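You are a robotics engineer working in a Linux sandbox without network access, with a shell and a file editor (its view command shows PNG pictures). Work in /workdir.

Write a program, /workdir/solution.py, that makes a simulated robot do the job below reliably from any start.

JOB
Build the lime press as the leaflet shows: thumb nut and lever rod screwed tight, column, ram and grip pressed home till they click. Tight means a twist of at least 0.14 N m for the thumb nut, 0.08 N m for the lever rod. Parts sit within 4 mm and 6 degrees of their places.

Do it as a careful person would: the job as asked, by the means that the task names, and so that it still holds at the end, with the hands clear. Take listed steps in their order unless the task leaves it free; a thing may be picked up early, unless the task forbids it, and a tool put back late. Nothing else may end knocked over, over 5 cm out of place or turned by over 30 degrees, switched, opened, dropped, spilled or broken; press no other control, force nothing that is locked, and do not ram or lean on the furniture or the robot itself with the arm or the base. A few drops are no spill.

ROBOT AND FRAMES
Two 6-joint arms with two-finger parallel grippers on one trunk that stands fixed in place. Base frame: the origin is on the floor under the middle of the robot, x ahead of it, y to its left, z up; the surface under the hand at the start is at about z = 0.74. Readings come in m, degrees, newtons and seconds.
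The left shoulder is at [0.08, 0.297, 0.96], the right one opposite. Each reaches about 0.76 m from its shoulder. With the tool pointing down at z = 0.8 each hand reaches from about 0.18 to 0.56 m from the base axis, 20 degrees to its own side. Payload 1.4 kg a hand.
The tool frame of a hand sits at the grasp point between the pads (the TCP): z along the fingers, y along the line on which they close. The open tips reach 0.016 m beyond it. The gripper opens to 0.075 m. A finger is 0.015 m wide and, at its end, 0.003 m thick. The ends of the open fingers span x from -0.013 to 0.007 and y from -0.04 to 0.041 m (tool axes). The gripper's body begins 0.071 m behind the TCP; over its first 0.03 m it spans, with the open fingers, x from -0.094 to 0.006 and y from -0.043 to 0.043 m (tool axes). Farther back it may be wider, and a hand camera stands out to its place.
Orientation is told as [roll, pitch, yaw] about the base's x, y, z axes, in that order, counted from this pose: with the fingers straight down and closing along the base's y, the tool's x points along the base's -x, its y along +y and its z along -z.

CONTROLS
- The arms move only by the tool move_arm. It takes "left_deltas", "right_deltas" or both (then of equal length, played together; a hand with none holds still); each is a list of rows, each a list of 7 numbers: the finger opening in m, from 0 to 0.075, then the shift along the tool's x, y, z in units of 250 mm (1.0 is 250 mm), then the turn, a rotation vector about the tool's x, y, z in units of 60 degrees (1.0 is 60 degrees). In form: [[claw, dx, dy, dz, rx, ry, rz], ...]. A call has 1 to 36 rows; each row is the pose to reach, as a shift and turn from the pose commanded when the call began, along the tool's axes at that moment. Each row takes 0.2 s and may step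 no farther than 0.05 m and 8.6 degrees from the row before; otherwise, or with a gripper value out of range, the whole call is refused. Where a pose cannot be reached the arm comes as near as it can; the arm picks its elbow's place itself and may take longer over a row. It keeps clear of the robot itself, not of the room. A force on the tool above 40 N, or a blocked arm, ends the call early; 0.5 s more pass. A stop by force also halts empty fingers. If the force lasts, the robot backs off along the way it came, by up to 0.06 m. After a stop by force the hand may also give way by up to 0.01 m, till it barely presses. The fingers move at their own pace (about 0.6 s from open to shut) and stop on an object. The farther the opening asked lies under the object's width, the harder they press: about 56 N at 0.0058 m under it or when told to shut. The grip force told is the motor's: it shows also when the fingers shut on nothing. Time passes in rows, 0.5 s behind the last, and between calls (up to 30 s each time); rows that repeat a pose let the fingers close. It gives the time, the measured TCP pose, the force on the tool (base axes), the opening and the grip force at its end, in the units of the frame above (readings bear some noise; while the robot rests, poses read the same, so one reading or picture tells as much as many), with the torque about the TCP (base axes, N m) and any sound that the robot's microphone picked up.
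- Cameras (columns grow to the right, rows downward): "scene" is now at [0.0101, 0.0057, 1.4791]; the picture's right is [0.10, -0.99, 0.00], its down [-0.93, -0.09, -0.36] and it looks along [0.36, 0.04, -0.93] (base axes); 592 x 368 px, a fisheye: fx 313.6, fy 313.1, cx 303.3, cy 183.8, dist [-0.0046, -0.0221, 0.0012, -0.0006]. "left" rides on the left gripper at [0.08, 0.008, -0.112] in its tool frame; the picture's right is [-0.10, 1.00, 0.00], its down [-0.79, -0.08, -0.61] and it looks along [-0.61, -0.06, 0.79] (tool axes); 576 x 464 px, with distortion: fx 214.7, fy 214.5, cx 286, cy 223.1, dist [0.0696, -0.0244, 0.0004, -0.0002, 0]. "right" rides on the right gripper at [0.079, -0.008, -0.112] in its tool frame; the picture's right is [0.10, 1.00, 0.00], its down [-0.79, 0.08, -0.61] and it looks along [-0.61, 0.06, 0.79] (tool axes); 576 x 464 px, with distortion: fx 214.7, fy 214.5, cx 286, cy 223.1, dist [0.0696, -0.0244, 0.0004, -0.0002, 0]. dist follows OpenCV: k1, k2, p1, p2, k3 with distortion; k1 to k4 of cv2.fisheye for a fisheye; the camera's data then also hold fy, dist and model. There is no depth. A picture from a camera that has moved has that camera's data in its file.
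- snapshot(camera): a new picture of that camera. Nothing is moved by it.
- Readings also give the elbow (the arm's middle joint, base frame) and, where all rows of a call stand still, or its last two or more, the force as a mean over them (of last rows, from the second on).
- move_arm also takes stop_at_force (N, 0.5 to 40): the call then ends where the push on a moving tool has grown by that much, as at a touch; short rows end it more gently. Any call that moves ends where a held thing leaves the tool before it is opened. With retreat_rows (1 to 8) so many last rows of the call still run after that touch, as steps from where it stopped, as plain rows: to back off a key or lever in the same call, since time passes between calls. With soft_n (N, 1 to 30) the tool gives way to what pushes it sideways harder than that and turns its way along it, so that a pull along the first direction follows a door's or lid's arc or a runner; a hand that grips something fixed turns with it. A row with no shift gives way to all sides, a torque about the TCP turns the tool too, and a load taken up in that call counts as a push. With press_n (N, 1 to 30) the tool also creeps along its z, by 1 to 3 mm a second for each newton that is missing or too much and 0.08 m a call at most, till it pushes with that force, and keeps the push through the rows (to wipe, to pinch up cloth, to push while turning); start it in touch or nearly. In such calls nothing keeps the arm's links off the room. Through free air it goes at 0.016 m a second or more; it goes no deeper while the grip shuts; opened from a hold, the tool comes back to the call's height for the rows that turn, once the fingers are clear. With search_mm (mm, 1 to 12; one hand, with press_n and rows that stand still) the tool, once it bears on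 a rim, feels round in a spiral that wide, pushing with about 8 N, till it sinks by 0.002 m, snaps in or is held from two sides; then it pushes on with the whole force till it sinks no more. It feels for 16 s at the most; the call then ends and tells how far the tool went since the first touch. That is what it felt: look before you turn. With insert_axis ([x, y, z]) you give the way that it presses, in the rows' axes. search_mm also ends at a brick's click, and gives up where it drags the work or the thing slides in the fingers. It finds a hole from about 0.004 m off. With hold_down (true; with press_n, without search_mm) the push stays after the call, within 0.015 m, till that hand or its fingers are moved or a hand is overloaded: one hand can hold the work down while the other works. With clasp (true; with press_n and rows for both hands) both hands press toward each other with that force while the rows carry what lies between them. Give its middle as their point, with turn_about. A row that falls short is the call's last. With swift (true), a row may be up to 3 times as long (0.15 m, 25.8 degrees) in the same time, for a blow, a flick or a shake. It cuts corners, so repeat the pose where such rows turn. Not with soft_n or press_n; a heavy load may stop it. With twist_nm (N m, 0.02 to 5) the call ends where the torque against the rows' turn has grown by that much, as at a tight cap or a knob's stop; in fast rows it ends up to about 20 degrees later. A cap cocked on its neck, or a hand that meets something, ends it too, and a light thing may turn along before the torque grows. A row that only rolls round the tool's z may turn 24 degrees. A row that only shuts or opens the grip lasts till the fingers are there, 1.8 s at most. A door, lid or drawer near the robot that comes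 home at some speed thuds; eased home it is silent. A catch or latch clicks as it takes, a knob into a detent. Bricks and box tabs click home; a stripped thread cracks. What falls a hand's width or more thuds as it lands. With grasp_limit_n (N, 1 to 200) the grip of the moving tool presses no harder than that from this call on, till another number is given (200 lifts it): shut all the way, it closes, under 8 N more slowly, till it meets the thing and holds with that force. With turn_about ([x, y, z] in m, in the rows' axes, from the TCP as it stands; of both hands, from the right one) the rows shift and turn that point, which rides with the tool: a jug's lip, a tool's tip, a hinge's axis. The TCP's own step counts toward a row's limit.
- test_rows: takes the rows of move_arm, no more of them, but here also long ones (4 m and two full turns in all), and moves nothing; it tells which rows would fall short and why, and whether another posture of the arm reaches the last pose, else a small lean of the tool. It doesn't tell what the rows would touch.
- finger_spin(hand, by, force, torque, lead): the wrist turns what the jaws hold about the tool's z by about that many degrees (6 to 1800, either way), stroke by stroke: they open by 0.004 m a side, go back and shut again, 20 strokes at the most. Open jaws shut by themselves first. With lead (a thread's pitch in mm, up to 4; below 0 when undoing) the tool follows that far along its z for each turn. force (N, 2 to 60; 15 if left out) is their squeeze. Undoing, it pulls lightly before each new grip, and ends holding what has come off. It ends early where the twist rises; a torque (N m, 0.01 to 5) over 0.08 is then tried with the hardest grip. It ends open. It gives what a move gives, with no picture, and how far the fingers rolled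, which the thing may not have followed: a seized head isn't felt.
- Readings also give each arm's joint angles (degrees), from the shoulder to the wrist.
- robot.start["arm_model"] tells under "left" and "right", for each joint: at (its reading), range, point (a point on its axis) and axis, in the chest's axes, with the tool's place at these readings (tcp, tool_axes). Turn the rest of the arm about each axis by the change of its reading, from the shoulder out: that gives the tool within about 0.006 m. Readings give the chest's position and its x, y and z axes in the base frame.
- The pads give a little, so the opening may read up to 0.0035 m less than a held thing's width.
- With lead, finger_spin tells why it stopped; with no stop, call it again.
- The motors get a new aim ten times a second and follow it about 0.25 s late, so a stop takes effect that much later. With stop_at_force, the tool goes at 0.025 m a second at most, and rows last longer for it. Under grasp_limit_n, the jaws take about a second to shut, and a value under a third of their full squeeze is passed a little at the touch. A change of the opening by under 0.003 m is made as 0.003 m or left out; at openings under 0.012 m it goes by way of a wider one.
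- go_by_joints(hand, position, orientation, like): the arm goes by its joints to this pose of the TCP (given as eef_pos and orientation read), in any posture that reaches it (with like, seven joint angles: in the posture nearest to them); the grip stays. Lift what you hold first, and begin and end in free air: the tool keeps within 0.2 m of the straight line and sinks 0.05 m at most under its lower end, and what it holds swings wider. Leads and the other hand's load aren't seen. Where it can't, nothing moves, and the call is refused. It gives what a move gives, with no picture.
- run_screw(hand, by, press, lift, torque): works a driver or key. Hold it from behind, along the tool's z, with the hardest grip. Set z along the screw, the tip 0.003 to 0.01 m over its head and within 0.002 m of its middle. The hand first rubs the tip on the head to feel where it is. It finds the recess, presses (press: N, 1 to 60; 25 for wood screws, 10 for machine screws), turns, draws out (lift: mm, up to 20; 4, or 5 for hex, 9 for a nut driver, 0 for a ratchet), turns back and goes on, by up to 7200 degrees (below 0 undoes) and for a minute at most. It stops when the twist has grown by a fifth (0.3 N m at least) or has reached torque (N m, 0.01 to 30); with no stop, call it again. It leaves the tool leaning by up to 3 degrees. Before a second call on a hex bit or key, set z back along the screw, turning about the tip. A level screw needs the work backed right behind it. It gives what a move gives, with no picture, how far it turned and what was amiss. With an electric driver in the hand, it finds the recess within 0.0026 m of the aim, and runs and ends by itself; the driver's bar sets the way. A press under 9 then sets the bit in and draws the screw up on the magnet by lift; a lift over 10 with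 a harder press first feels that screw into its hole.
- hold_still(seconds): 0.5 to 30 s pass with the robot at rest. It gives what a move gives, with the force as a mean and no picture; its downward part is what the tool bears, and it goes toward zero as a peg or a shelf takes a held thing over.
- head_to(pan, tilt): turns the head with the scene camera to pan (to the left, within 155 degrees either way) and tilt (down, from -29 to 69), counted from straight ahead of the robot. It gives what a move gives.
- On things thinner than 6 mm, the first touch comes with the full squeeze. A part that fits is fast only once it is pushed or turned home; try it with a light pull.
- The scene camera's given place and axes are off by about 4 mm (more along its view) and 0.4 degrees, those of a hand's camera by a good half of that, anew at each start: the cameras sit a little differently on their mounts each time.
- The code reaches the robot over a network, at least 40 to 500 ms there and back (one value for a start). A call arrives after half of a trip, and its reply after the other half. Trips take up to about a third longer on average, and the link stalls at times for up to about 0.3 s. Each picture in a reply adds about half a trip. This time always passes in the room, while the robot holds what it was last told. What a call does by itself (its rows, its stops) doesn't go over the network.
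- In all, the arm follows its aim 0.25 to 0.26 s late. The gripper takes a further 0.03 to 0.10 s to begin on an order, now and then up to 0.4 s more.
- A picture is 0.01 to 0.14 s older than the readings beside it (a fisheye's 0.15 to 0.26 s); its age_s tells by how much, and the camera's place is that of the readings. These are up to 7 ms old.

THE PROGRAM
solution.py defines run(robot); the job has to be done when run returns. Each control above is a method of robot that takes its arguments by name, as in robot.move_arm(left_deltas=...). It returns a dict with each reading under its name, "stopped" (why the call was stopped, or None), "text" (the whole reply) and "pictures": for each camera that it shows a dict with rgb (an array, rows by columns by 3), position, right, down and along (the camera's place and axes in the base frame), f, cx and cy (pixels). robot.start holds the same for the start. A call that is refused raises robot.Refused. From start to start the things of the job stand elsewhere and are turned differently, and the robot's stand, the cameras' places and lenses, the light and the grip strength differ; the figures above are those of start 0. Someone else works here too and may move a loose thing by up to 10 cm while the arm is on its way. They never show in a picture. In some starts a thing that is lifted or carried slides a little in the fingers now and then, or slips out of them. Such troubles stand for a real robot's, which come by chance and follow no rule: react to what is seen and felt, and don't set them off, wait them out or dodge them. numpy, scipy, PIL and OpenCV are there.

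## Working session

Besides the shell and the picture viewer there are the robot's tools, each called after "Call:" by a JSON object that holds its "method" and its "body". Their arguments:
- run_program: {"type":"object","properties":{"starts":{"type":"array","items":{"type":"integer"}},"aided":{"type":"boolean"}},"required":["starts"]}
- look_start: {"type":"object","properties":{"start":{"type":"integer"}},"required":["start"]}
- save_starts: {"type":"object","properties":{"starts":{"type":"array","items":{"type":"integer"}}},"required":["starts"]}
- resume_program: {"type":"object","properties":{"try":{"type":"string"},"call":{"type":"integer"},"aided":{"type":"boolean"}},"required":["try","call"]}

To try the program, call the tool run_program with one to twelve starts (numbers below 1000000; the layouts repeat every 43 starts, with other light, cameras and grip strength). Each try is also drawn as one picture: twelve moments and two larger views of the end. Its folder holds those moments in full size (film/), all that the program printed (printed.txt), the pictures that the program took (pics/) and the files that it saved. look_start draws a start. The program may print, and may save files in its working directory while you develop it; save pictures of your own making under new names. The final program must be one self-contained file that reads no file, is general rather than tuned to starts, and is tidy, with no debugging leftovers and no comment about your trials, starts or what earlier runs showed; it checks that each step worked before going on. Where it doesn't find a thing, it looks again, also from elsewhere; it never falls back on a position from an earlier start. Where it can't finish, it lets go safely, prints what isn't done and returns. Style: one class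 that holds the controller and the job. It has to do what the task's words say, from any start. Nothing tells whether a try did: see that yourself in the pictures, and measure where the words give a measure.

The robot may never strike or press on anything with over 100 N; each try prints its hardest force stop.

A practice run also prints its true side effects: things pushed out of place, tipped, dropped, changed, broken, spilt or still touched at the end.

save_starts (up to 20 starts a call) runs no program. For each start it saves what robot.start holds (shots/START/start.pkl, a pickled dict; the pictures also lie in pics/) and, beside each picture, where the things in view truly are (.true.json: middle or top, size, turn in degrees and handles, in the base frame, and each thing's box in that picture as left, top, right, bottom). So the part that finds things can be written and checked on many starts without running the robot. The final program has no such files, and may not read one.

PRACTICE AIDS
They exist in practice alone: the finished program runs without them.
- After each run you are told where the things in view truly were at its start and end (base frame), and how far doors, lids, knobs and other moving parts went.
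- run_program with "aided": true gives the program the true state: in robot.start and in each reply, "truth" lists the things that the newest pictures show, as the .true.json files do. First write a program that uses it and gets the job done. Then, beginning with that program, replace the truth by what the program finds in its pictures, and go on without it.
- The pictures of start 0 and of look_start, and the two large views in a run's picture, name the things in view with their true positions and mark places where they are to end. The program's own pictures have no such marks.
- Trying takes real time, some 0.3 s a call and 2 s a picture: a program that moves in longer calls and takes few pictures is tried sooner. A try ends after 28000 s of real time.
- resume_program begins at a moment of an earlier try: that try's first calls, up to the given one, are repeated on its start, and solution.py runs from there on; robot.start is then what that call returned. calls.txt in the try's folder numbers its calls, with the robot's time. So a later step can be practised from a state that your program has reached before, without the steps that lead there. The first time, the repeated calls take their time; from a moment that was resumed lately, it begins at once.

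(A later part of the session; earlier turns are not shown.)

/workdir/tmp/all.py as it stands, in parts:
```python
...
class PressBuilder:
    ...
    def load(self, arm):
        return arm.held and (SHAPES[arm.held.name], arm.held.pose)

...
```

```bash
cd /workdir; for s in 42 81 83; do echo == $s; grep -v "swing\|== state" runs/040_start$s/log.txt | grep -B4 -A7 "^!!!.*left the tool" | cut -c1-170; done | head -80
```

```text
== 42
   stir 691 [-0.3 -1.5 6.9 -0.4 0.3 -0.1] F [-3.0, -2.7, -2.5] w 0.0264
   load 693 touch est [0.5 -1.0 7.6 -0.3 0.5 -0.0] true [0.0 0.0 8.0] yaw 228 tilt 0 ba53/289 ba45/253 nu57/64 nu38/34 worth 0.46
   lowered 693 [0.5 -1.0 7.6 -0.3 0.5 -0.0] F [-3.0, -2.7, -2.5] w 0.0264
   >> 985 ['stopped in row 1 (right hand): the held thing left the tool; the commanded pose is now the measured one']
!!! trouble 986 the right arm fell short: stopped in row 1 (right hand): the held thing left the tool; the commanded pose is now the measured one
   load 989 touch est [0.4 -1.0 0.6 0.3 -0.2 15.0] true [0.0 0.0 1.0] yaw 221 tilt 0 ba49/321 ba46/485 nu61/67 nu52/34 worth 0.59
   lowered 989 [0.4 -1.0 0.6 0.3 -0.2 15.0] F [0.2, -0.8, 0.6] w 0.0264
   tight 1063 -0.02 0.55
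   seated nut True [0.6 -1.2 -0.4 -0.9 1.4 -0.0] true [0.0 0.0 -0.0] yaw 230 tilt 0 P54/418 nu55/102 P45/482 nu53/104 P55/415 nu55/102 P45/482 nu52/103
--- ram  right (0, 25, 0) score 4.9 stop None cpu 0.2 t 2144.1
   part 1070 ram error [0.7 0.1 -0.7] -> [1.6 -0.9 -0.8] P0/0 ho57/380 ra60/107
   load 1082  est [-2.0 -4.1 80.5 0.7 -0.1 0.2] true [-4.0 -4.0 81.0] yaw 135 tilt 1 ba46/391 ba47/263 ra73/93 ra58/74 ge58/302 ge39/346 worth 0.58
== 81
   lowered 135 [-0.6 0.6 -0.5 0.2 -0.0 0.1] F [-2.8, 3.0, 1.4] w 0.0512
   seated cup True [-0.2 0.6 -0.6 -0.1 0.2 -0.0] true [-1.0 1.0 0.0] yaw 151 tilt 0 P55/277 cu59/128 P63/291 cu60/146 P55/277 cu58/128 P63/290 cu56/128
   part 143 ring arm error [0.1 2.5 -0.0] -> [-0.1 1.4 -0.6] P59/470 ri66/285
   >> 149 ['stopped in row 6 (left hand): the held thing left the tool; the commanded pose is now the measured one']
!!! trouble 150 the left arm fell short: stopped in row 6 (left hand): the held thing left the tool; the commanded pose is now the measured one
   search ring arm 152 [1.9 2.4 -0.6]
   found [1.2 1.3 -0.6] tilt 0 true tilt 0 ring arm~0.16 ring arm~0.16 ring arm~0.13 ring arm~0.11 ring arm~0.14 ring arm~0.10 ring arm~0.17 ring arm~0.16 ring arm~0.05 r
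--- ring arm  left (1, 45, 0) score 4.2 stop None cpu 0.1 t 419.6
   part 166 ring arm error [1.2 1.3 -0.6] -> [1.0 0.9 -0.3] P53/313 ri56/380
   load 175  est [0.2 -0.4 141.1 0.3 0.7 -0.3] true [0.0 0.0 142.0] yaw -1 tilt 0 ba64/332 ba64/225 ri42/257 ri63/367 worth 0.52
   load 178  est [0.3 0.2 126.2 0.3 0.1 -0.2] true [0.0 0.0 126.0] yaw -1 tilt 0 ba63/356 ba63/225 ri42/256 ri56/365 worth 0.49
   probe 184 [0.1 0.1 100.2 0.4 -0.0 -0.4] F [-0.3, 1.1, -0.2] w 0.0209
--
   found [-1.1 1.0 -0.0] tilt 0 true tilt 0 dome~0.55 dome~0.55 dome~0.28
--- dome  right (0, 25, 0) score 5.1 stop None cpu 0.9 t 777.7
   part 324 dome error [-1.1 1.0 -0.0] -> [-0.8 0.8 -0.2] P0/0 do59/125
   >> 334 ['stopped in row 7 (right hand): the held thing left the tool; the commanded pose is now the measured one']
!!! trouble 335 the right arm fell short: stopped in row 7 (right hand): the held thing left the tool; the commanded pose is now the measured one
   search dome 337 [3.2 -1.2 1.8]
   found [-1.5 1.3 0.5] tilt 122 true tilt 119 dome~0.20 dome~0.21 dome~0.21 dome~0.31 dome~0.22 dome~0.20 dome~0.27 dome~0.21 dome~0.22 dome~0.21
--- dome  left (2, 285, 0) score 1.5 stop [335.8 -278.2 121.9 121.9] cpu 27.3 t 845.4
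   part 351 dome error [-1.5 1.3 0.5] -> [-0.8 1.7 -0.2] P53/492 do48/129 P53/492 do24/149
   press 0 362 [-65.5 -351.2 -36.5 -120.9 67.4 64.2] F [-0.9, 0.4, -2.0] w 0.0452
   put down 364 dome
--- dome  right (0, 90, 0) score 3.0 stop None cpu 1.3 t 911.4
--
   lowered 583 [0.0 1.6 -0.9 0.7 0.4 -0.2] F [-0.4, -0.4, 3.9] w 0.0252
   seated sleeve True [0.0 0.3 0.8 -0.2 -0.7 -0.2] true [0.0 0.0 0.0] yaw 0 tilt 1 P45/356 sl76/103 P54/265 sl75/84 P45/359 sl76/103 P54/264 sl76/84
   part 591 gear head error [0.3 -0.6 -0.0] -> [0.7 0.3 -0.5] P61/272 ge60/324
   >> 596 ['stopped in row 7 (left hand): the held thing left the tool; the commanded pose is now the measured one']
!!! trouble 597 the left arm fell short: stopped in row 7 (left hand): the held thing left the tool; the commanded pose is now the measured one
   search gear head 599 [4.7 -6.7 -0.5]
   found [0.6 -1.1 -0.0] tilt 0 true tilt 0 gear head~0.10 gear head~0.16 gear head~0.15 gear head~0.21 gear head~0.19 gear head~0.15 gear head~0.11 gear head~0.14 gear h
--- gear head  left (0, 25, 0) score 4.5 stop None cpu 0.1 t 1472.8
   part 611 gear head error [0.6 -1.1 -0.0] -> [-0.4 -0.7 -0.3] P0/0 ge64/351
   load 629  est [2.0 -0.1 70.9 0.1 -0.1 -0.0] true [1.0 0.0 71.0] yaw 0 tilt 0 ba48/186 ba52/336 ge57/262 ge53/267 worth 0.54
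   load 632  est [-0.4 -0.0 54.0 0.6 0.7 -0.5] true [-1.0 1.0 54.0] yaw 0 tilt 1 ba57/166 ba52/336 ge55/262 ge53/262 worth 0.54
   probe 641 [-1.4 0.9 27.1 0.3 0.5 -0.4] F [-1.9, 1.0, -1.8] w 0.0316
== 83
   found [-1.0 -1.0 0.0] tilt 0 true tilt 0 cup~0.52 cup~0.23 cup~0.53 cup~0.52
--- cup  left (0, 35, 0) score 5.7 stop None cpu 0.5 t 426.0
   part 143 cup error [-1.0 -1.0 0.0] -> [-1.3 -0.6 -0.1] P0/0 cu54/168
   >> 154 ['stopped in row 12 (left hand): the held thing left the tool; the commanded pose is now the measured one']
!!! trouble 155 the left arm fell short: stopped in row 12 (left hand): the held thing left the tool; the commanded pose is now the measured one
   search cup 157 [-58.3 -50.6 -0.1]
   found [0.1 -1.2 0.0] tilt 0 true tilt 0 cup~0.25 cup~0.25 cup~0.23 cup~0.24 cup~0.23 cup~0.24 cup~0.25 cup~0.24 cup~0.24 cup~0.30
--- cup  left (0, 35, 0) score 5.7 stop None cpu 0.4 t 504.3
   part 170 cup error [0.1 -1.2 0.0] -> [0.1 -0.6 -0.1] P0/0 cu52/168
   load 181  est [-2.1 1.0 30.8 1.0 0.4 -0.1] true [-2.0 1.0 30.0] yaw 221 tilt 1 ba69/415 ba54/364 cu63/112 cu54/111 worth 0.60
   load 184  est [-0.5 -0.6 15.6 -0.0 0.1 -0.0] true [0.0 0.0 15.0] yaw 222 tilt 1 ba66/400 ba54/331 cu62/112 cu54/113 worth 0.61
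   probe 186 [-0.8 0.8 1.3 0.1 0.1 -0.2] F [-1.4, -0.2, 0.3] w 0.0512
```

```bash
cd /workdir; grep -v "swing\|== state" runs/040_start83/log.txt | sed -n '/^--- ram/,/seated ram/p' | cut -c1-175 | head -70
```

```text
--- ram  right (0, 35, 0) score 4.9 stop None cpu 0.2 t 2272.5
   part 885 ram error [-0.7 -1.3 -0.2] -> [0.4 -2.5 -0.2] P0/0 ho51/374 ra52/106
   load 896  est [2.6 0.4 82.1 1.3 -2.1 -0.4] true [0.0 -1.0 85.0] yaw 75 tilt 3 ba47/303 ba45/473 ra66/99 ra50/92 ge52/328 ge49/298 worth 0.55
   load 899  est [0.8 0.3 70.8 1.1 -2.4 0.1] true [-2.0 -1.0 74.0] yaw 75 tilt 3 ba49/337 ba48/482 ra64/99 ra40/94 ge55/320 ge48/297 worth 0.50
   probe 903 [-1.5 -1.4 55.7 0.3 -2.0 0.5] F [1.0, 0.8, 1.2] w 0.0174
   press 3.5 904 [-3.1 -3.1 51.4 -0.3 -1.5 0.5] F [0.1, 0.7, 2.2] w 0.0174
   stir 905 [-3.3 -2.2 51.9 0.3 -1.6 0.2] F [-4.6, -4.1, -2.0] w 0.0174
   press 3.5 906 [-3.5 -2.3 51.4 0.3 -1.5 0.2] F [-0.1, -0.2, 3.5] w 0.0174
   HOLD 908 2 ram slid [-1.1 -0.0 2.8 0.1 3.2 -0.0] error [2.2 0.7 -5.0] 2 ba47/411 ba49/483 ra68/98 ra45/85 ge54/309 ge48/294 worth 0.50
   load 908 touch est [-4.9 -2.6 51.0 -0.5 1.5 0.0] true [-6.0 -3.0 56.0] yaw 75 tilt 2 ba47/411 ba49/483 ra68/98 ra45/85 ge54/309 ge48/294 worth 0.50
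   load 911 touch est [-0.6 -1.5 54.6 1.1 -5.2 0.1] true [-7.0 -3.0 56.0] yaw 75 tilt 3 ba51/353 ba49/485 ra66/99 ra43/73 ge53/315 ge49/298 worth 0.54
   stir 913 [-2.8 -3.5 53.6 -0.1 -1.4 0.3] F [-1.1, -3.3, 0.2] w 0.0174
   HOLD 916 2 ram slid [-0.9 -0.1 1.0 0.2 4.2 -0.1] error [2.5 0.9 -2.4] 1 ba47/368 ba48/482 ra67/97 ra55/66 ge55/312 ge50/297 worth 0.59
   load 916 touch est [-4.5 -4.5 53.6 -0.5 1.3 -0.2] true [-6.0 -5.0 56.0] yaw 75 tilt 1 ba47/368 ba48/482 ra67/97 ra55/66 ge55/312 ge50/297 worth 0.59
   stir 918 [-4.7 -3.4 53.4 -0.3 -1.2 0.1] F [-1.7, -2.1, 2.0] w 0.017
   load 921 touch est [-2.2 -2.5 54.3 0.1 -1.7 0.3] true [-6.0 -4.0 56.0] yaw 76 tilt 1 ba49/329 ba49/483 ra61/95 ra46/73 ge55/306 ge49/299 worth 0.59
   stir 923 [-2.1 -2.2 54.0 -0.1 -1.6 0.1] F [-1.0, -1.6, 1.2] w 0.017
   HOLD 926 2 ram slid [-0.6 0.1 1.3 0.3 4.9 -0.4] error [2.1 1.8 -2.7] 1 ba49/308 ba48/482 ra63/97 ra48/85 ge56/304 ge50/299 worth 0.52
   load 926 touch est [-5.1 -3.8 53.3 -0.9 1.6 -0.1] true [-6.0 -5.0 56.0] yaw 76 tilt 1 ba49/308 ba48/482 ra63/97 ra48/85 ge56/304 ge50/299 worth 0.52
   stir 928 [-3.7 -4.5 53.3 -0.4 -1.4 0.2] F [-1.2, -1.0, 1.5] w 0.017
   HOLD 931 2 ram slid [-1.0 0.0 -1.3 0.4 7.7 -0.4] error [1.7 1.3 -1.7] 4 ba53/228 ba49/483 ra66/90 ra56/73 ge54/306 ge49/299 worth 0.60
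   load 931 touch est [-6.1 -5.3 54.4 -2.1 3.8 -0.8] true [-5.0 -5.0 56.0] yaw 76 tilt 4 ba53/228 ba49/483 ra66/90 ra56/73 ge54/306 ge49/299 worth 0.60
   stir 933 [-2.9 -3.0 54.5 -0.3 -1.7 -0.1] F [-2.1, -2.2, 2.2] w 0.017
   load 936 touch est [-0.5 -2.1 55.1 0.2 -2.3 -0.5] true [-5.0 -4.0 56.0] yaw 78 tilt 4 ba58/154 ba49/482 ra54/97 ra36/73 ge56/285 ge48/302 worth 0.41
   stir 938 [-0.7 -3.9 55.3 -0.3 -1.8 -0.3] F [-1.3, -2.1, 1.8] w 0.017
   HOLD 941 2 ram slid [-2.0 -0.1 1.0 -0.1 12.1 0.1] error [1.7 1.1 -1.2] 8 ba54/141 ba49/482 ra61/91 ra51/84 ge52/276 ge49/299 worth 0.51
   load 941 touch est [-7.3 -6.0 55.2 -2.8 8.0 -0.5] true [-3.0 -5.0 56.0] yaw 78 tilt 8 ba54/141 ba49/482 ra61/91 ra51/84 ge52/276 ge49/299 worth 0.51
   stir 943 [-1.3 -3.4 55.7 -0.6 -2.1 -0.2] F [-1.6, -2.9, 2.9] w 0.017
   HOLD 946 2 ram slid [-1.7 0.2 0.2 -0.2 7.3 0.2] error [1.8 1.2 -0.1] 4 ba52/99 ba48/482 ra63/93 ra53/71 ge52/232 ge49/299 worth 0.59
   load 946 touch est [-6.3 -3.4 56.1 -0.9 4.2 -0.3] true [-5.0 -4.0 56.0] yaw 78 tilt 4 ba52/99 ba48/482 ra63/93 ra53/71 ge52/232 ge49/299 worth 0.59
   stir 948 [-1.0 -4.0 56.7 -0.2 -2.2 -0.7] F [-2.0, -3.5, 2.6] w 0.017
!!! trouble 948 the ram does not slide down
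   load 951 touch est [-2.1 -4.8 56.8 -0.1 -1.2 -1.2] true [-6.0 -6.0 56.0] yaw 78 tilt 0 ba44/88 ba48/482 ra56/93 ra40/72 ge49/206 ge49/301 worth 0.42
   HOLD 954 2 ram slid [-1.1 -0.1 0.3 0.0 4.7 -0.1] error [1.3 0.5 2.4] 1 ba38/116 ba48/482 ra58/97 ra57/74 ge49/196 ge49/301 worth 0.52
   load 954 touch est [-3.8 -1.5 57.4 -0.0 1.5 -0.7] true [-4.0 -2.0 55.0] yaw 78 tilt 1 ba38/116 ba48/482 ra58/97 ra57/74 ge49/196 ge49/301 worth 0.52
   stir 956 [-6.8 -4.0 41.0 -1.7 0.0 0.7] F [0.0, -1.2, 1.5] w 0.017
   lowered 959 [1.0 -0.6 1.8 -0.1 -1.5 0.3] F [1.4, 2.9, 3.0] w 0.017
   press 9 961 [0.5 -0.7 -0.4 -0.2 -1.4 0.4] F [1.1, 0.4, 9.2] w 0.017
   press 14 962 [-0.5 -1.8 -3.3 -0.6 -1.1 0.4] F [2.5, 0.3, 11.8] w 0.017
   >> 963 ['heard: snap']
   press 19 963 [-2.6 -3.1 -7.7 -1.2 -0.6 0.8] F [3.6, 1.3, 17.4] w 0.017
   press 0 964 [1.2 1.7 1.9 0.5 -1.7 0.4] F [2.0, 1.3, 0.5] w 0.017
   seated ram True [0.6 -0.5 -0.2 -0.8 -1.2 0.5] true [0.0 0.0 0.0] yaw 79 tilt 1 P42/318 ra51/77 P42/388 ra49/80 P41/329 ra51/77 P42/387 ra49/80
```

```bash
cd /workdir; dev/final.sh; cp solution.py bak/solution_041.py; df -h /workdir | tail -1
```

```text
lines 2232 longest 119
once ['__init__', 'run']
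never loaded ['_', '__init__', 'run']
fields never read set()
/dev/vda        252G   27G   55G  33% /
```

Call:
{"method": "run_program", "body": {"starts": [248,249,250,254,256,257,215,217,220,223,226,230]}}

```text
start 248: the program ran to its end; ended at 2307 s after 997 calls; force stops 0; side effects: none; picture: runs/041_start248/film.png
truly, at the start (base frame, m): juice cup middle [0.252, 0.201, 0.767], turned 125.0 degrees; ring arm middle [0.479, 0.274, 0.757], turned -112.0 degrees; funnel middle [0.5, -0.203, 0.784], turned -92.0 degrees; strainer cone middle [0.401, 0.445, 0.752], turned 140.0 degrees; pressing dome middle [0.386, -0.23, 0.76], turned -121.0 degrees; spacer sleeve middle [0.182, 0.174, 0.759], turned -178.0 degrees; gear head middle [0.268, 0.402, 0.756], turned -59.0 degrees; square column middle [0.502, -0.137, 0.853], turned -92.0 degrees; thumb nut middle [0.335, -0.089, 0.749], turned 60.0 degrees; ram middle [0.498, -0.257, 0.797], turned -92.0 degrees; lever rod middle [0.497, -0.297, 0.803], turned -92.0 degrees; lever grip middle [0.224, 0.105, 0.752], turned -39.0 degrees; parts holder middle [0.5, -0.209, 0.767], turned -92.0 degrees; press base middle [0.395, 0.08, 0.764], turned -90.0 degrees; crank middle [0.449, 0.668, 0.762], turned -82.0 degrees
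truly, at the end (base frame, m): juice cup middle [0.369, 0.08, 0.787], turned 15.0 degrees; ring arm middle [0.399, 0.08, 0.856], turned -90.0 degrees; funnel middle [0.371, 0.081, 0.841], turned -15.0 degrees; strainer cone middle [0.37, 0.081, 0.867], turned 53.0 degrees; pressing dome middle [0.371, 0.08, 0.878], turned -120.0 degrees; gear head middle [0.409, 0.069, 0.927], turned -90.0 degrees; square column middle [0.445, 0.08, 0.859], turned -90.0 degrees; thumb nut middle [0.445, 0.08, 0.953], turned 36.0 degrees; ram middle [0.37, 0.08, 0.929], turned 1.0 degrees; lever rod middle [0.404, 0.053, 0.973], turned -1.0 degrees; lever grip middle [0.403, 0.053, 1.007], turned -131.0 degrees; crank middle [0.449, 0.668, 0.762], turned -82.0 degrees; bearing block middle [0.45, 0.775, 0.752], turned -84.0 degrees; steel comb middle [0.549, 0.653, 0.781], turned -90.0 degrees
Trouble: the sleeve is not where it was
Trouble: the sleeve is not where it was
Trouble: the sleeve is not where it was
Trouble: the sleeve is not where it was
Trouble: the sleeve is not where it was
Trouble: the sleeve is not where it was
Trouble: the fingers missed the nut
The nut is tight at 0.49 N m.
The rod is tight at 0.48 N m.
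The press is built.

start 249: the program ran to its end; ended at 1513 s after 722 calls; force stops 0; side effects: none; picture: runs/041_start249/film.png
truly, at the start (base frame, m): juice cup middle [0.238, 0.089, 0.767], turned 69.0 degrees; ring arm middle [0.422, 0.229, 0.757], turned 16.0 degrees; funnel middle [0.411, -0.177, 0.784], turned -101.0 degrees; strainer cone middle [0.243, 0.195, 0.752], turned -105.0 degrees; pressing dome middle [0.238, -0.279, 0.76], turned 128.0 degrees; spacer sleeve middle [0.337, 0.219, 0.759], turned 114.0 degrees; gear head middle [0.467, 0.388, 0.756], turned 151.0 degrees; square column middle [0.424, -0.112, 0.853], turned -101.0 degrees; thumb nut middle [0.237, -0.015, 0.749], turned 122.0 degrees; ram middle [0.4, -0.23, 0.797], turned -101.0 degrees; lever rod middle [0.392, -0.269, 0.803], turned -101.0 degrees; lever grip middle [0.222, -0.109, 0.752], turned 4.0 degrees; press base middle [0.395, 0.08, 0.764], turned -90.0 degrees; parts holder middle [0.41, -0.183, 0.767], turned -101.0 degrees; leaflet middle [0.698, 0.154, 0.873], turned -95.0 degrees
truly, at the end (base frame, m): juice cup middle [0.369, 0.08, 0.787], turned -111.0 degrees; ring arm middle [0.399, 0.08, 0.856], turned -90.0 degrees; funnel middle [0.37, 0.08, 0.841], turned -166.0 degrees; strainer cone middle [0.37, 0.08, 0.867], turned 137.0 degrees; pressing dome middle [0.371, 0.081, 0.878], turned -98.0 degrees; gear head middle [0.409, 0.069, 0.927], turned -90.0 degrees; square column middle [0.445, 0.08, 0.859], turned -90.0 degrees; thumb nut middle [0.445, 0.08, 0.953], turned -164.0 degrees; ram middle [0.37, 0.081, 0.929], turned -151.0 degrees; lever rod middle [0.403, 0.054, 0.972], turned -60.0 degrees; lever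 grip middle [0.402, 0.053, 1.007], turned -158.0 degrees; crank middle [0.449, 0.668, 0.762], turned -82.0 degrees; bearing block middle [0.45, 0.775, 0.752], turned -84.0 degrees
Trouble: the strainer is not where it was
The nut is tight at 0.58 N m.
The rod is tight at 0.36 N m.
The press is built.

start 250: the program ran to its end; ended at 2081 s after 885 calls; force stops 0; side effects: none; picture: runs/041_start250/film.png
truly, at the start (base frame, m): juice cup middle [0.314, 0.232, 0.767], turned -31.0 degrees; ring arm middle [0.451, 0.132, 0.757], turned -73.0 degrees; funnel middle [0.403, -0.268, 0.784], turned -76.0 degrees; strainer cone middle [0.233, 0.006, 0.752], turned 161.0 degrees; pressing dome middle [0.258, -0.179, 0.76], turned -118.0 degrees; spacer sleeve middle [0.341, 0.057, 0.759], turned -21.0 degrees; gear head middle [0.319, 0.33, 0.756], turned 82.0 degrees; square column middle [0.387, -0.204, 0.853], turned -76.0 degrees; thumb nut middle [0.187, -0.276, 0.749], turned 4.0 degrees; ram middle [0.416, -0.32, 0.797], turned -76.0 degrees; lever rod middle [0.426, -0.359, 0.803], turned -76.0 degrees; lever grip middle [0.269, -0.282, 0.752], turned 133.0 degrees; press base middle [0.395, -0.07, 0.764], turned -90.0 degrees; parts holder middle [0.404, -0.273, 0.767], turned -76.0 degrees; leaflet middle [0.715, -0.065, 0.873], turned -92.0 degrees
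truly, at the end (base frame, m): juice cup middle [0.369, -0.07, 0.787], turned -121.0 degrees; ring arm middle [0.399, -0.07, 0.856], turned -90.0 degrees; strainer cone middle [0.37, -0.07, 0.867], turned -123.0 degrees; pressing dome middle [0.371, -0.069, 0.878], turned -148.0 degrees; spacer sleeve middle [0.445, -0.07, 0.893], turned -90.0 degrees; gear head middle [0.409, -0.081, 0.927], turned -90.0 degrees; square column middle [0.445, -0.07, 0.859], turned -90.0 degrees; thumb nut middle [0.445, -0.07, 0.953], turned 174.0 degrees; ram middle [0.37, -0.069, 0.929], turned 29.0 degrees; lever rod middle [0.404, -0.096, 0.973], turned 0.0 degrees; lever grip middle [0.403, -0.097, 1.007], turned -130.0 degrees; crank middle [0.449, 0.518, 0.762], turned -82.0 degrees; bearing block middle [0.45, 0.625, 0.752], turned -84.0 degrees; bearing block middle [0.45, 0.68, 0.752], turned -96.0 degrees; steel comb middle [0.549, 0.617, 0.781], turned -90.0 degrees; steel comb middle [0.549, 0.503, 0.781], turned -90.0 degrees
The nut is tight at 0.52 N m.
Trouble: the rod does not slide down
The rod is tight at 0.26 N m.
The press is built.

start 254: the program ran to its end; ended at 1932 s after 815 calls; force stops 0; side effects: none; picture: runs/041_start254/film.png
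truly, at the start (base frame, m): juice cup middle [0.51, 0.269, 0.767], turned -160.0 degrees; ring arm middle [0.503, 0.367, 0.757], turned 95.0 degrees; funnel middle [0.469, -0.127, 0.784], turned -107.0 degrees; strainer cone middle [0.245, 0.193, 0.752], turned 175.0 degrees; pressing dome middle [0.338, -0.025, 0.76], turned -98.0 degrees; spacer sleeve middle [0.388, 0.459, 0.759], turned -69.0 degrees; gear head middle [0.504, 0.5, 0.756], turned 48.0 degrees; square column middle [0.489, -0.064, 0.853], turned -107.0 degrees; thumb nut middle [0.186, -0.081, 0.749], turned 125.0 degrees; ram middle [0.453, -0.179, 0.797], turned -107.0 degrees; lever rod middle [0.442, -0.217, 0.803], turned -107.0 degrees; lever grip middle [0.549, 0.114, 0.752], turned -168.0 degrees; press base middle [0.395, 0.13, 0.764], turned -90.0 degrees; parts holder middle [0.468, -0.133, 0.767], turned -107.0 degrees; leaflet middle [0.703, 0.231, 0.873], turned -90.0 degrees
truly, at the end (base frame, m): juice cup middle [0.369, 0.13, 0.787], turned 169.0 degrees; ring arm middle [0.399, 0.13, 0.856], turned -90.0 degrees; funnel middle [0.371, 0.13, 0.841], turned -151.0 degrees; strainer cone middle [0.371, 0.13, 0.867], turned -110.0 degrees; pressing dome middle [0.371, 0.131, 0.878], turned -12.0 degrees; gear head middle [0.409, 0.119, 0.927], turned -90.0 degrees; square column middle [0.445, 0.13, 0.859], turned -90.0 degrees; thumb nut middle [0.445, 0.13, 0.953], turned -125.0 degrees; ram middle [0.37, 0.13, 0.929], turned -165.0 degrees; lever rod middle [0.403, 0.103, 0.972], turned -75.0 degrees; lever grip middle [0.402, 0.102, 1.006], turned 171.0 degrees; crank middle [0.449, 0.718, 0.762], turned -82.0 degrees
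The nut is tight at 0.41 N m.
The rod is tight at 0.23 N m.
The press is built.

start 256: the program ran to its end; ended at 1711 s after 956 calls; force stops 0; side effects: none; picture: runs/041_start256/film.png
truly, at the start (base frame, m): juice cup middle [0.27, -0.087, 0.767], turned -79.0 degrees; ring arm middle [0.483, 0.359, 0.757], turned 172.0 degrees; funnel middle [0.442, -0.166, 0.784], turned -84.0 degrees; strainer cone middle [0.339, 0.476, 0.752], turned 163.0 degrees; pressing dome middle [0.253, 0.009, 0.76], turned 24.0 degrees; spacer sleeve middle [0.489, -0.03, 0.759], turned -92.0 degrees; gear head middle [0.368, 0.341, 0.756], turned 137.0 degrees; square column middle [0.435, -0.1, 0.853], turned -84.0 degrees; thumb nut middle [0.294, -0.202, 0.749], turned 154.0 degrees; ram middle [0.448, -0.22, 0.797], turned -84.0 degrees; lever rod middle [0.452, -0.259, 0.803], turned -84.0 degrees; lever grip middle [0.208, -0.271, 0.752], turned 88.0 degrees; press base middle [0.395, 0.08, 0.764], turned -90.0 degrees; parts holder middle [0.442, -0.172, 0.767], turned -84.0 degrees; leaflet middle [0.713, 0.144, 0.873], turned -103.0 degrees
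truly, at the end (base frame, m): juice cup middle [0.369, 0.08, 0.787], turned 42.0 degrees; ring arm middle [0.399, 0.08, 0.856], turned -90.0 degrees; funnel middle [0.371, 0.08, 0.841], turned -149.0 degrees; strainer cone middle [0.371, 0.08, 0.867], turned 74.0 degrees; pressing dome middle [0.371, 0.08, 0.878], turned -5.0 degrees; gear head middle [0.409, 0.069, 0.927], turned -90.0 degrees; square column middle [0.445, 0.08, 0.859], turned 0.0 degrees; thumb nut middle [0.445, 0.08, 0.953], turned -144.0 degrees; ram middle [0.37, 0.08, 0.929], turned 2.0 degrees; lever rod middle [0.404, 0.053, 0.972], turned -15.0 degrees; lever grip middle [0.403, 0.053, 1.007], turned -140.0 degrees; crank middle [0.449, 0.668, 0.762], turned -82.0 degrees; bearing block middle [0.45, 0.775, 0.752], turned -84.0 degrees; steel comb middle [0.549, 0.653, 0.781], turned -90.0 degrees
The nut is tight at 0.57 N m.
The rod is tight at 0.44 N m.
The press is built.

start 257: the program ran to its end; ended at 1964 s after 827 calls; force stops 1, the hardest at 40 N; side effects: none; picture: runs/041_start257/film.png
truly, at the start (base frame, m): juice cup middle [0.532, 0.041, 0.767], turned -169.0 degrees; ring arm middle [0.51, 0.241, 0.757], turned -174.0 degrees; funnel middle [0.482, -0.281, 0.784], turned -80.0 degrees; strainer cone middle [0.226, 0.329, 0.752], turned -79.0 degrees; pressing dome middle [0.278, -0.274, 0.76], turned -135.0 degrees; spacer sleeve middle [0.482, 0.377, 0.759], turned 143.0 degrees; gear head middle [0.353, 0.247, 0.756], turned 44.0 degrees; square column middle [0.471, -0.216, 0.853], turned -80.0 degrees; thumb nut middle [0.293, -0.158, 0.749], turned -157.0 degrees; ram middle [0.492, -0.334, 0.797], turned -80.0 degrees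; lever rod middle [0.498, -0.374, 0.803], turned -80.0 degrees; lever grip middle [0.202, -0.09, 0.752], turned -144.0 degrees; press base middle [0.395, -0.02, 0.764], turned -90.0 degrees; parts holder middle [0.483, -0.287, 0.767], turned -80.0 degrees; leaflet middle [0.713, -0.1, 0.873], turned -82.0 degrees; crank middle [0.449, 0.568, 0.762], turned -82.0 degrees
truly, at the end (base frame, m): juice cup middle [0.369, -0.02, 0.787], turned -167.0 degrees; ring arm middle [0.399, -0.02, 0.856], turned -90.0 degrees; strainer cone middle [0.37, -0.019, 0.867], turned 40.0 degrees; pressing dome middle [0.371, -0.02, 0.878], turned -14.0 degrees; gear head middle [0.409, -0.031, 0.927], turned -90.0 degrees; thumb nut middle [0.445, -0.02, 0.953], turned -68.0 degrees; ram middle [0.37, -0.02, 0.929], turned 30.0 degrees; lever rod middle [0.404, -0.047, 0.972], turned -29.0 degrees; lever grip middle [0.403, -0.048, 1.006], turned 92.0 degrees; crank middle [0.449, 0.568, 0.762], turned -82.0 degrees; bearing block middle [0.45, 0.675, 0.752], turned -84.0 degrees; bearing block middle [0.45, 0.73, 0.752], turned -96.0 degrees; steel comb middle [0.549, 0.553, 0.781], turned -90.0 degrees
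Trouble: the right arm fell short: stopped in row 1 (right hand): the force on the tool passed its limit at 40 N (the readings are from after the stop); the commanded pose is now the measured one
Trouble: the sleeve is not where it was
Trouble: the right arm fell short: stopped in row 6 (right hand): the held thing left the tool; the commanded pose is now the measured one
The nut is tight at 0.64 N m.
The rod is tight at 0.22 N m.
The press is built.

start 215: the program ran to its end; ended at 1951 s after 805 calls; force stops 0; side effects: none; picture: runs/041_start215/film.png
truly, at the start (base frame, m): juice cup middle [0.267, 0.058, 0.767], turned -174.0 degrees; ring arm middle [0.465, 0.171, 0.757], turned 47.0 degrees; funnel middle [0.46, -0.33, 0.784], turned -94.0 degrees; strainer cone middle [0.299, 0.305, 0.752], turned 76.0 degrees; pressing dome middle [0.222, -0.294, 0.76], turned 103.0 degrees; spacer sleeve middle [0.22, 0.182, 0.759], turned 22.0 degrees; gear head middle [0.452, 0.318, 0.756], turned -138.0 degrees; square column middle [0.464, -0.264, 0.853], turned -94.0 degrees; thumb nut middle [0.434, -0.185, 0.749], turned -33.0 degrees; ram middle [0.456, -0.384, 0.797], turned -94.0 degrees; lever rod middle [0.453, -0.424, 0.803], turned -94.0 degrees; lever grip middle [0.305, -0.304, 0.752], turned -88.0 degrees; press base middle [0.395, -0.07, 0.764], turned -90.0 degrees; parts holder middle [0.459, -0.336, 0.767], turned -94.0 degrees; leaflet middle [0.681, 0.079, 0.873], turned -86.0 degrees; crank middle [0.449, 0.518, 0.762], turned -82.0 degrees
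truly, at the end (base frame, m): juice cup middle [0.37, -0.071, 0.787], turned 50.0 degrees; ring arm middle [0.399, -0.07, 0.856], turned -90.0 degrees; strainer cone middle [0.37, -0.069, 0.867], turned -7.0 degrees; pressing dome middle [0.371, -0.07, 0.878], turned 117.0 degrees; spacer sleeve middle [0.445, -0.07, 0.893], turned 0.0 degrees; gear head middle [0.409, -0.081, 0.927], turned -90.0 degrees; square column middle [0.445, -0.07, 0.859], turned -90.0 degrees; thumb nut middle [0.445, -0.07, 0.953], turned -55.0 degrees; ram middle [0.37, -0.07, 0.929], turned -6.0 degrees; lever rod middle [0.404, -0.097, 0.972], turned -150.0 degrees; lever grip middle [0.403, -0.098, 1.006], turned -154.0 degrees; crank middle [0.449, 0.518, 0.762], turned -82.0 degrees; bearing block middle [0.45, 0.625, 0.752], turned -84.0 degrees; bearing block middle [0.45, 0.68, 0.752], turned -96.0 degrees; parts holder middle [0.458, -0.336, 0.767], turned -94.0 degrees; steel comb middle [0.549, 0.503, 0.781], turned -90.0 degrees
The nut is tight at 0.48 N m.
Trouble: the right arm fell short: stopped in row 5 (right hand): the held thing left the tool; the commanded pose is now the measured one
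The rod is tight at 0.30 N m.
The press is built.

start 217: the program ran to its end; ended at 1375 s after 643 calls; force stops 0; side effects: none; picture: runs/041_start217/film.png
truly, at the start (base frame, m): juice cup middle [0.301, -0.065, 0.767], turned -22.0 degrees; ring arm middle [0.298, 0.159, 0.757], turned -167.0 degrees; funnel middle [0.509, -0.318, 0.784], turned -94.0 degrees; strainer cone middle [0.299, 0.035, 0.752], turned -71.0 degrees; pressing dome middle [0.388, -0.305, 0.76], turned 80.0 degrees; spacer sleeve middle [0.35, 0.298, 0.759], turned 86.0 degrees; gear head middle [0.473, 0.148, 0.756], turned -164.0 degrees; square column middle [0.514, -0.252, 0.853], turned -94.0 degrees; thumb nut middle [0.302, -0.141, 0.749], turned -48.0 degrees; ram middle [0.505, -0.372, 0.797], turned -94.0 degrees; lever rod middle [0.502, -0.412, 0.803], turned -94.0 degrees; lever grip middle [0.281, -0.416, 0.752], turned -137.0 degrees; press base middle [0.445, -0.07, 0.764], turned -90.0 degrees; parts holder middle [0.509, -0.324, 0.767], turned -94.0 degrees; leaflet middle [0.718, -0.075, 0.873], turned -96.0 degrees
truly, at the end (base frame, m): juice cup middle [0.419, -0.07, 0.787], turned 108.0 degrees; ring arm middle [0.449, -0.07, 0.856], turned -90.0 degrees; funnel middle [0.42, -0.07, 0.841], turned -16.0 degrees; strainer cone middle [0.42, -0.07, 0.867], turned -161.0 degrees; pressing dome middle [0.421, -0.069, 0.878], turned 35.0 degrees; spacer sleeve middle [0.495, -0.07, 0.893], turned 0.0 degrees; gear head middle [0.459, -0.081, 0.927], turned -90.0 degrees; square column middle [0.495, -0.07, 0.859], turned -90.0 degrees; thumb nut middle [0.495, -0.07, 0.953], turned -157.0 degrees; ram middle [0.42, -0.07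, 0.929], turned 1.0 degrees; lever rod middle [0.453, -0.097, 0.972], turned 1.0 degrees; lever grip middle [0.452, -0.098, 1.006], turned -134.0 degrees; crank middle [0.499, 0.518, 0.762], turned -82.0 degrees; bearing block middle [0.5, 0.625, 0.752], turned -84.0 degrees; bearing block middle [0.5, 0.68, 0.752], turned -96.0 degrees
The nut is tight at 0.48 N m.
The rod is tight at 0.34 N m.
The press is built.

start 220: the program ran to its end; ended at 1496 s after 729 calls; force stops 0; side effects: none; picture: runs/041_start220/film.png
truly, at the start (base frame, m): juice cup middle [0.365, 0.201, 0.767], turned 155.0 degrees; ring arm middle [0.497, 0.173, 0.757], turned 99.0 degrees; funnel middle [0.415, -0.234, 0.784], turned -73.0 degrees; strainer cone middle [0.265, 0.254, 0.752], turned 76.0 degrees; pressing dome middle [0.55, -0.317, 0.76], turned 85.0 degrees; spacer sleeve middle [0.264, -0.066, 0.759], turned -79.0 degrees; gear head middle [0.392, 0.364, 0.756], turned -175.0 degrees; square column middle [0.396, -0.171, 0.853], turned -73.0 degrees; thumb nut middle [0.285, 0.153, 0.749], turned -17.0 degrees; ram middle [0.431, -0.285, 0.797], turned -73.0 degrees; lever rod middle [0.442, -0.324, 0.803], turned -73.0 degrees; lever grip middle [0.548, -0.171, 0.752], turned 33.0 degrees; parts holder middle [0.417, -0.239, 0.767], turned -73.0 degrees; press base middle [0.445, -0.02, 0.764], turned -90.0 degrees
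truly, at the end (base frame, m): juice cup middle [0.419, -0.02, 0.787], turned 81.0 degrees; ring arm middle [0.449, -0.02, 0.856], turned -90.0 degrees; funnel middle [0.42, -0.019, 0.841], turned -15.0 degrees; strainer cone middle [0.42, -0.019, 0.867], turned 165.0 degrees; pressing dome middle [0.421, -0.019, 0.878], turned -170.0 degrees; spacer sleeve middle [0.495, -0.02, 0.893], turned 180.0 degrees; gear head middle [0.459, -0.03, 0.927], turned -90.0 degrees; thumb nut middle [0.495, -0.02, 0.953], turned -124.0 degrees; ram middle [0.42, -0.019, 0.929], turned 14.0 degrees; lever rod middle [0.453, -0.046, 0.972], turned -14.0 degrees; lever grip middle [0.452, -0.046, 1.007], turned 150.0 degrees; crank middle [0.499, 0.568, 0.762], turned -82.0 degrees; bearing block middle [0.5, 0.675, 0.752], turned -84.0 degrees; bearing block middle [0.5, 0.73, 0.752], turned -96.0 degrees
Trouble: the left arm fell short: stopped in row 22 (left hand): the held thing left the tool; the commanded pose is now the measured one
The nut is tight at 0.60 N m.
The rod is tight at 0.27 N m.
The press is built.

start 223: the program ran to its end; ended at 1408 s after 690 calls; force stops 0; side effects: none; picture: runs/041_start223/film.png
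truly, at the start (base frame, m): juice cup middle [0.324, 0.086, 0.767], turned 10.0 degrees; ring arm middle [0.671, 0.323, 0.757], turned -27.0 degrees; funnel middle [0.563, -0.131, 0.784], turned -111.0 degrees; strainer cone middle [0.485, 0.419, 0.752], turned 43.0 degrees; pressing dome middle [0.43, -0.231, 0.76], turned 24.0 degrees; spacer sleeve middle [0.643, 0.099, 0.759], turned -35.0 degrees; gear head middle [0.437, 0.255, 0.756], turned 12.0 degrees; square column middle [0.587, -0.069, 0.853], turned -111.0 degrees; thumb nut middle [0.338, 0.19, 0.749], turned -135.0 degrees; ram middle [0.544, -0.181, 0.797], turned -111.0 degrees; lever rod middle [0.53, -0.218, 0.803], turned -111.0 degrees; lever grip middle [0.315, -0.129, 0.752], turned 19.0 degrees; press base middle [0.495, 0.08, 0.764], turned -90.0 degrees; parts holder middle [0.561, -0.136, 0.767], turned -111.0 degrees
truly, at the end (base frame, m): juice cup middle [0.47, 0.08, 0.787], turned -125.0 degrees; ring arm middle [0.499, 0.08, 0.856], turned -90.0 degrees; funnel middle [0.47, 0.08, 0.841], turned -165.0 degrees; strainer cone middle [0.47, 0.08, 0.867], turned -32.0 degrees; pressing dome middle [0.471, 0.081, 0.878], turned 84.0 degrees; gear head middle [0.509, 0.069, 0.927], turned -90.0 degrees; square column middle [0.545, 0.08, 0.859], turned -90.0 degrees; thumb nut middle [0.545, 0.08, 0.953], turned 162.0 degrees; ram middle [0.47, 0.08, 0.929], turned -147.0 degrees; lever rod middle [0.503, 0.053, 0.972], turned 14.0 degrees; lever grip middle [0.502, 0.052, 1.006], turned 175.0 degrees
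The nut is tight at 0.48 N m.
The rod is tight at 0.28 N m.
The press is built.

start 226: the program ran to its end; ended at 1640 s after 769 calls; force stops 0; side effects: none; picture: runs/041_start226/film.png
truly, at the start (base frame, m): juice cup middle [0.448, 0.171, 0.767], turned 78.0 degrees; ring arm middle [0.49, 0.267, 0.757], turned 78.0 degrees; funnel middle [0.465, -0.226, 0.784], turned -90.0 degrees; strainer cone middle [0.296, 0.275, 0.752], turned 82.0 degrees; pressing dome middle [0.613, -0.282, 0.76], turned 24.0 degrees; spacer sleeve middle [0.382, -0.131, 0.759], turned 166.0 degrees; gear head middle [0.38, 0.372, 0.756], turned 101.0 degrees; square column middle [0.465, -0.16, 0.853], turned -90.0 degrees; thumb nut middle [0.231, -0.093, 0.749], turned -150.0 degrees; ram middle [0.465, -0.28, 0.797], turned -90.0 degrees; lever rod middle [0.465, -0.32, 0.803], turned -90.0 degrees; lever grip middle [0.518, -0.075, 0.752], turned 179.0 degrees; parts holder middle [0.465, -0.232, 0.767], turned -90.0 degrees; press base middle [0.395, 0.03, 0.764], turned -90.0 degrees
truly, at the end (base frame, m): juice cup middle [0.37, 0.031, 0.787], turned 33.0 degrees; ring arm middle [0.399, 0.03, 0.856], turned -90.0 degrees; funnel middle [0.37, 0.03, 0.841], turned -29.0 degrees; strainer cone middle [0.37, 0.03, 0.867], turned 156.0 degrees; pressing dome middle [0.371, 0.03, 0.878], turned 79.0 degrees; spacer sleeve middle [0.445, 0.03, 0.893], turned -180.0 degrees; gear head middle [0.409, 0.019, 0.927], turned -90.0 degrees; square column middle [0.445, 0.03, 0.859], turned -90.0 degrees; thumb nut middle [0.445, 0.03, 0.953], turned -65.0 degrees; ram middle [0.37, 0.029, 0.929], turned -2.0 degrees; lever rod middle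 [0.404, 0.003, 0.973], turned 0.0 degrees; lever grip middle [0.403, 0.003, 1.007], turned -163.0 degrees; crank middle [0.449, 0.618, 0.762], turned -82.0 degrees; bearing block middle [0.45, 0.725, 0.752], turned -84.0 degrees; bearing block middle [0.45, 0.78, 0.752], turned -96.0 degrees; steel comb middle [0.549, 0.603, 0.781], turned -90.0 degrees
Trouble: no clear way for the right arm
The nut is tight at 0.37 N m.
The rod is tight at 0.23 N m.
The press is built.

start 230: the program ran to its end; ended at 1455 s after 736 calls; force stops 0; side effects: none; picture: runs/041_start230/film.png
truly, at the start (base frame, m): juice cup middle [0.352, -0.185, 0.767], turned 168.0 degrees; ring arm middle [0.336, 0.207, 0.757], turned -58.0 degrees; funnel middle [0.54, -0.227, 0.784], turned -94.0 degrees; strainer cone middle [0.339, 0.339, 0.752], turned 177.0 degrees; pressing dome middle [0.67, -0.255, 0.76], turned 5.0 degrees; spacer sleeve middle [0.329, 0.099, 0.759], turned -134.0 degrees; gear head middle [0.47, 0.293, 0.756], turned 5.0 degrees; square column middle [0.545, -0.161, 0.853], turned -94.0 degrees; thumb nut middle [0.342, -0.076, 0.749], turned -10.0 degrees; ram middle [0.537, -0.281, 0.797], turned -94.0 degrees; lever rod middle [0.534, -0.321, 0.803], turned -94.0 degrees; lever grip middle [0.414, -0.401, 0.752], turned 13.0 degrees; press base middle [0.495, -0.02, 0.764], turned -90.0 degrees; parts holder middle [0.54, -0.233, 0.767], turned -94.0 degrees; leaflet middle [0.744, 0.05, 0.873], turned -84.0 degrees
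truly, at the end (base frame, m): juice cup middle [0.469, -0.019, 0.787], turned -117.0 degrees; ring arm middle [0.499, -0.02, 0.856], turned -90.0 degrees; funnel middle [0.47, -0.02, 0.841], turned -165.0 degrees; strainer cone middle [0.47, -0.02, 0.867], turned 90.0 degrees; pressing dome middle [0.471, -0.02, 0.878], turned 5.0 degrees; spacer sleeve middle [0.545, -0.02, 0.893], turned -180.0 degrees; gear head middle [0.509, -0.031, 0.927], turned -90.0 degrees; square column middle [0.545, -0.02, 0.859], turned -90.0 degrees; thumb nut middle [0.545, -0.02, 0.953], turned -114.0 degrees; ram middle [0.47, -0.02, 0.929], turned -14.0 degrees; lever rod middle [0.504, -0.047, 0.973], turned -29.0 degrees; lever grip middle [0.503, -0.047, 1.007], turned -129.0 degrees; crank middle [0.549, 0.568, 0.762], turned -82.0 degrees
The nut is tight at 0.66 N m.
The rod is tight at 0.27 N m.
The press is built.
```

```bash
cd /workdir; ls runs/041_start257; cat runs/041_start257/printed.txt | head; grep -n -i "stop\|go_by" runs/041_start257/calls.txt | head; sed -n 1,6p runs/041_start257/calls.txt | cut -c1-200; ls runs/041_start257/pics | grep png | tr '\n' ' ' | cut -c1-2500
```

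```text
calls.txt
film
film.png
pics
printed.txt
solution.py
Trouble: the right arm fell short: stopped in row 1 (right hand): the force on the tool passed its limit at 40 N (the readings are from after the stop); the commanded pose is now the measured one
Trouble: the sleeve is not where it was
Trouble: the right arm fell short: stopped in row 6 (right hand): the held thing left the tool; the commanded pose is now the measured one
The nut is tight at 0.64 N m.
The rod is tight at 0.22 N m.
The press is built.
1:1 0.9 s go_by_joints
3:3 4.5 s go_by_joints
305:305 783.6 s go_by_joints
455:455 1127.5 s go_by_joints
709:709 1705.6 s go_by_joints
1 0.9 s go_by_joints
2 3.5 s move_arm
3 4.5 s go_by_joints
4 7.0 s move_arm
5 12.0 s move_arm
6 17.6 s move_arm
000_left.png 000_right.png 000_scene.png 011_scene.png 014_left.png 016_left.png 019_left.png 023_left.png 028_left.png 031_left.png 034_left.png 037_left.png 042_right.png 045_right.png 049_right.png 052_right.png 055_right.png 058_right.png 061_right.png 065_scene.png 066_scene.png 068_left.png 074_right.png 078_scene.png 080_left.png 084_right.png 089_left.png 095_right.png 099_scene.png 101_left.png 105_right.png 107_scene.png 109_left.png 113_right.png 117_right.png 123_right.png 127_right.png 128_left.png 130_right.png 131_left.png 153_right.png 154_left.png 158_left.png 172_left.png 177_left.png 178_right.png 180_left.png 181_right.png 186_left.png 187_right.png 189_left.png 190_right.png 194_left.png 195_right.png 201_left.png 207_left.png 229_left.png 235_left.png 240_left.png 241_right.png 243_left.png 244_right.png 260_left.png 261_right.png 264_right.png 272_right.png 275_right.png 276_left.png 278_right.png 279_left.png 283_right.png 284_left.png 289_right.png 290_left.png 293_left.png 300_left.png 319_left.png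 325_left.png 328_left.png 329_right.png 331_left.png 332_right.png 335_left.png 336_right.png 339_left.png 340_right.png 344_right.png 354_right.png 359_right.png 363_right.png 364_left.png 366_right.png 367_left.png 371_right.png 372_left.png 378_right.png 379_left.png 382_right.png 383_left.png 387_left.png 389_scene.png 392_left.png 397_right.png 402_left.png 409_left.png 412_left.png 413_right.png 415_left.png 416_right.png 432_left.png 433_right.png 436_left.png 441_left.png 463_right.png 475_right.png 477_right.png 481_right.png 482_left.png 484_right.png 485_left.png 494_right.png 495_left.png 499_right.png 510_scene.png 513_left.png 517_right.png 520_right.png 527_right.png 532_right.png 533_left.png 535_right.png 536_left.png 540_right.png 541_left.png 704_right.png 705_left.png 708_right.png 713_right.png 716_right.png 717_left.png 719_right.png 720_left.png 742_right.png 743_left.png 746_right.png 753_right.png 756_right.png 757_left.png 759_right.png 760_left.png 834_right.png 835_left.png 839_left.png 853_left.png 855_left.png 859_left.png 860_right.png 862_left.png 863_right.png 873_left.png 874_right.png 885_left.png 886_right.png 
```

View /workdir/runs/041_start257/film.png

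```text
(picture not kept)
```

```bash
cd /workdir; sed -n 288,318p runs/041_start257/calls.txt | tr '\n' ';'; python - <<'E'
import cv2,numpy as np,json
ims=[]
for n in ('344_right','354_right','359_right'):
    im=cv2.imread(f'runs/041_start257/pics/{n}.png'); ims.append(im); print(n,json.load(open(f'runs/041_start257/pics/{n}.json')).get('position'))
cv2.imwrite('tmp/a.png',np.hstack(ims))
E
```

```text
288 753.8 s snapshot;289 754.2 s snapshot;290 757.0 s move_arm;291 758.7 s move_arm;292 759.0 s snapshot;293 759.4 s snapshot;294 762.2 s move_arm;295 764.4 s move_arm;296 764.6 s snapshot;297 765.0 s snapshot;298 773.7 s move_arm;299 776.7 s move_arm;300 777.0 s snapshot;301 778.6 s move_arm;302 780.6 s move_arm;303 781.5 s move_arm;304 782.6 s move_arm;305 783.6 s go_by_joints;306 785.0 s move_arm;307 786.9 s move_arm;308 796.9 s move_arm;309 800.5 s move_arm;310 800.7 s snapshot;311 802.3 s move_arm;312 804.3 s move_arm;313 806.0 s move_arm;314 808.2 s move_arm;315 808.5 s snapshot;316 815.3 s move_arm;317 821.4 s move_arm;318 821.6 s snapshot;344_right [0.2834, -0.4006, 0.9091]
354_right [0.2339, -0.1515, 0.9085]
359_right [0.2353, -0.1553, 0.9097]
```

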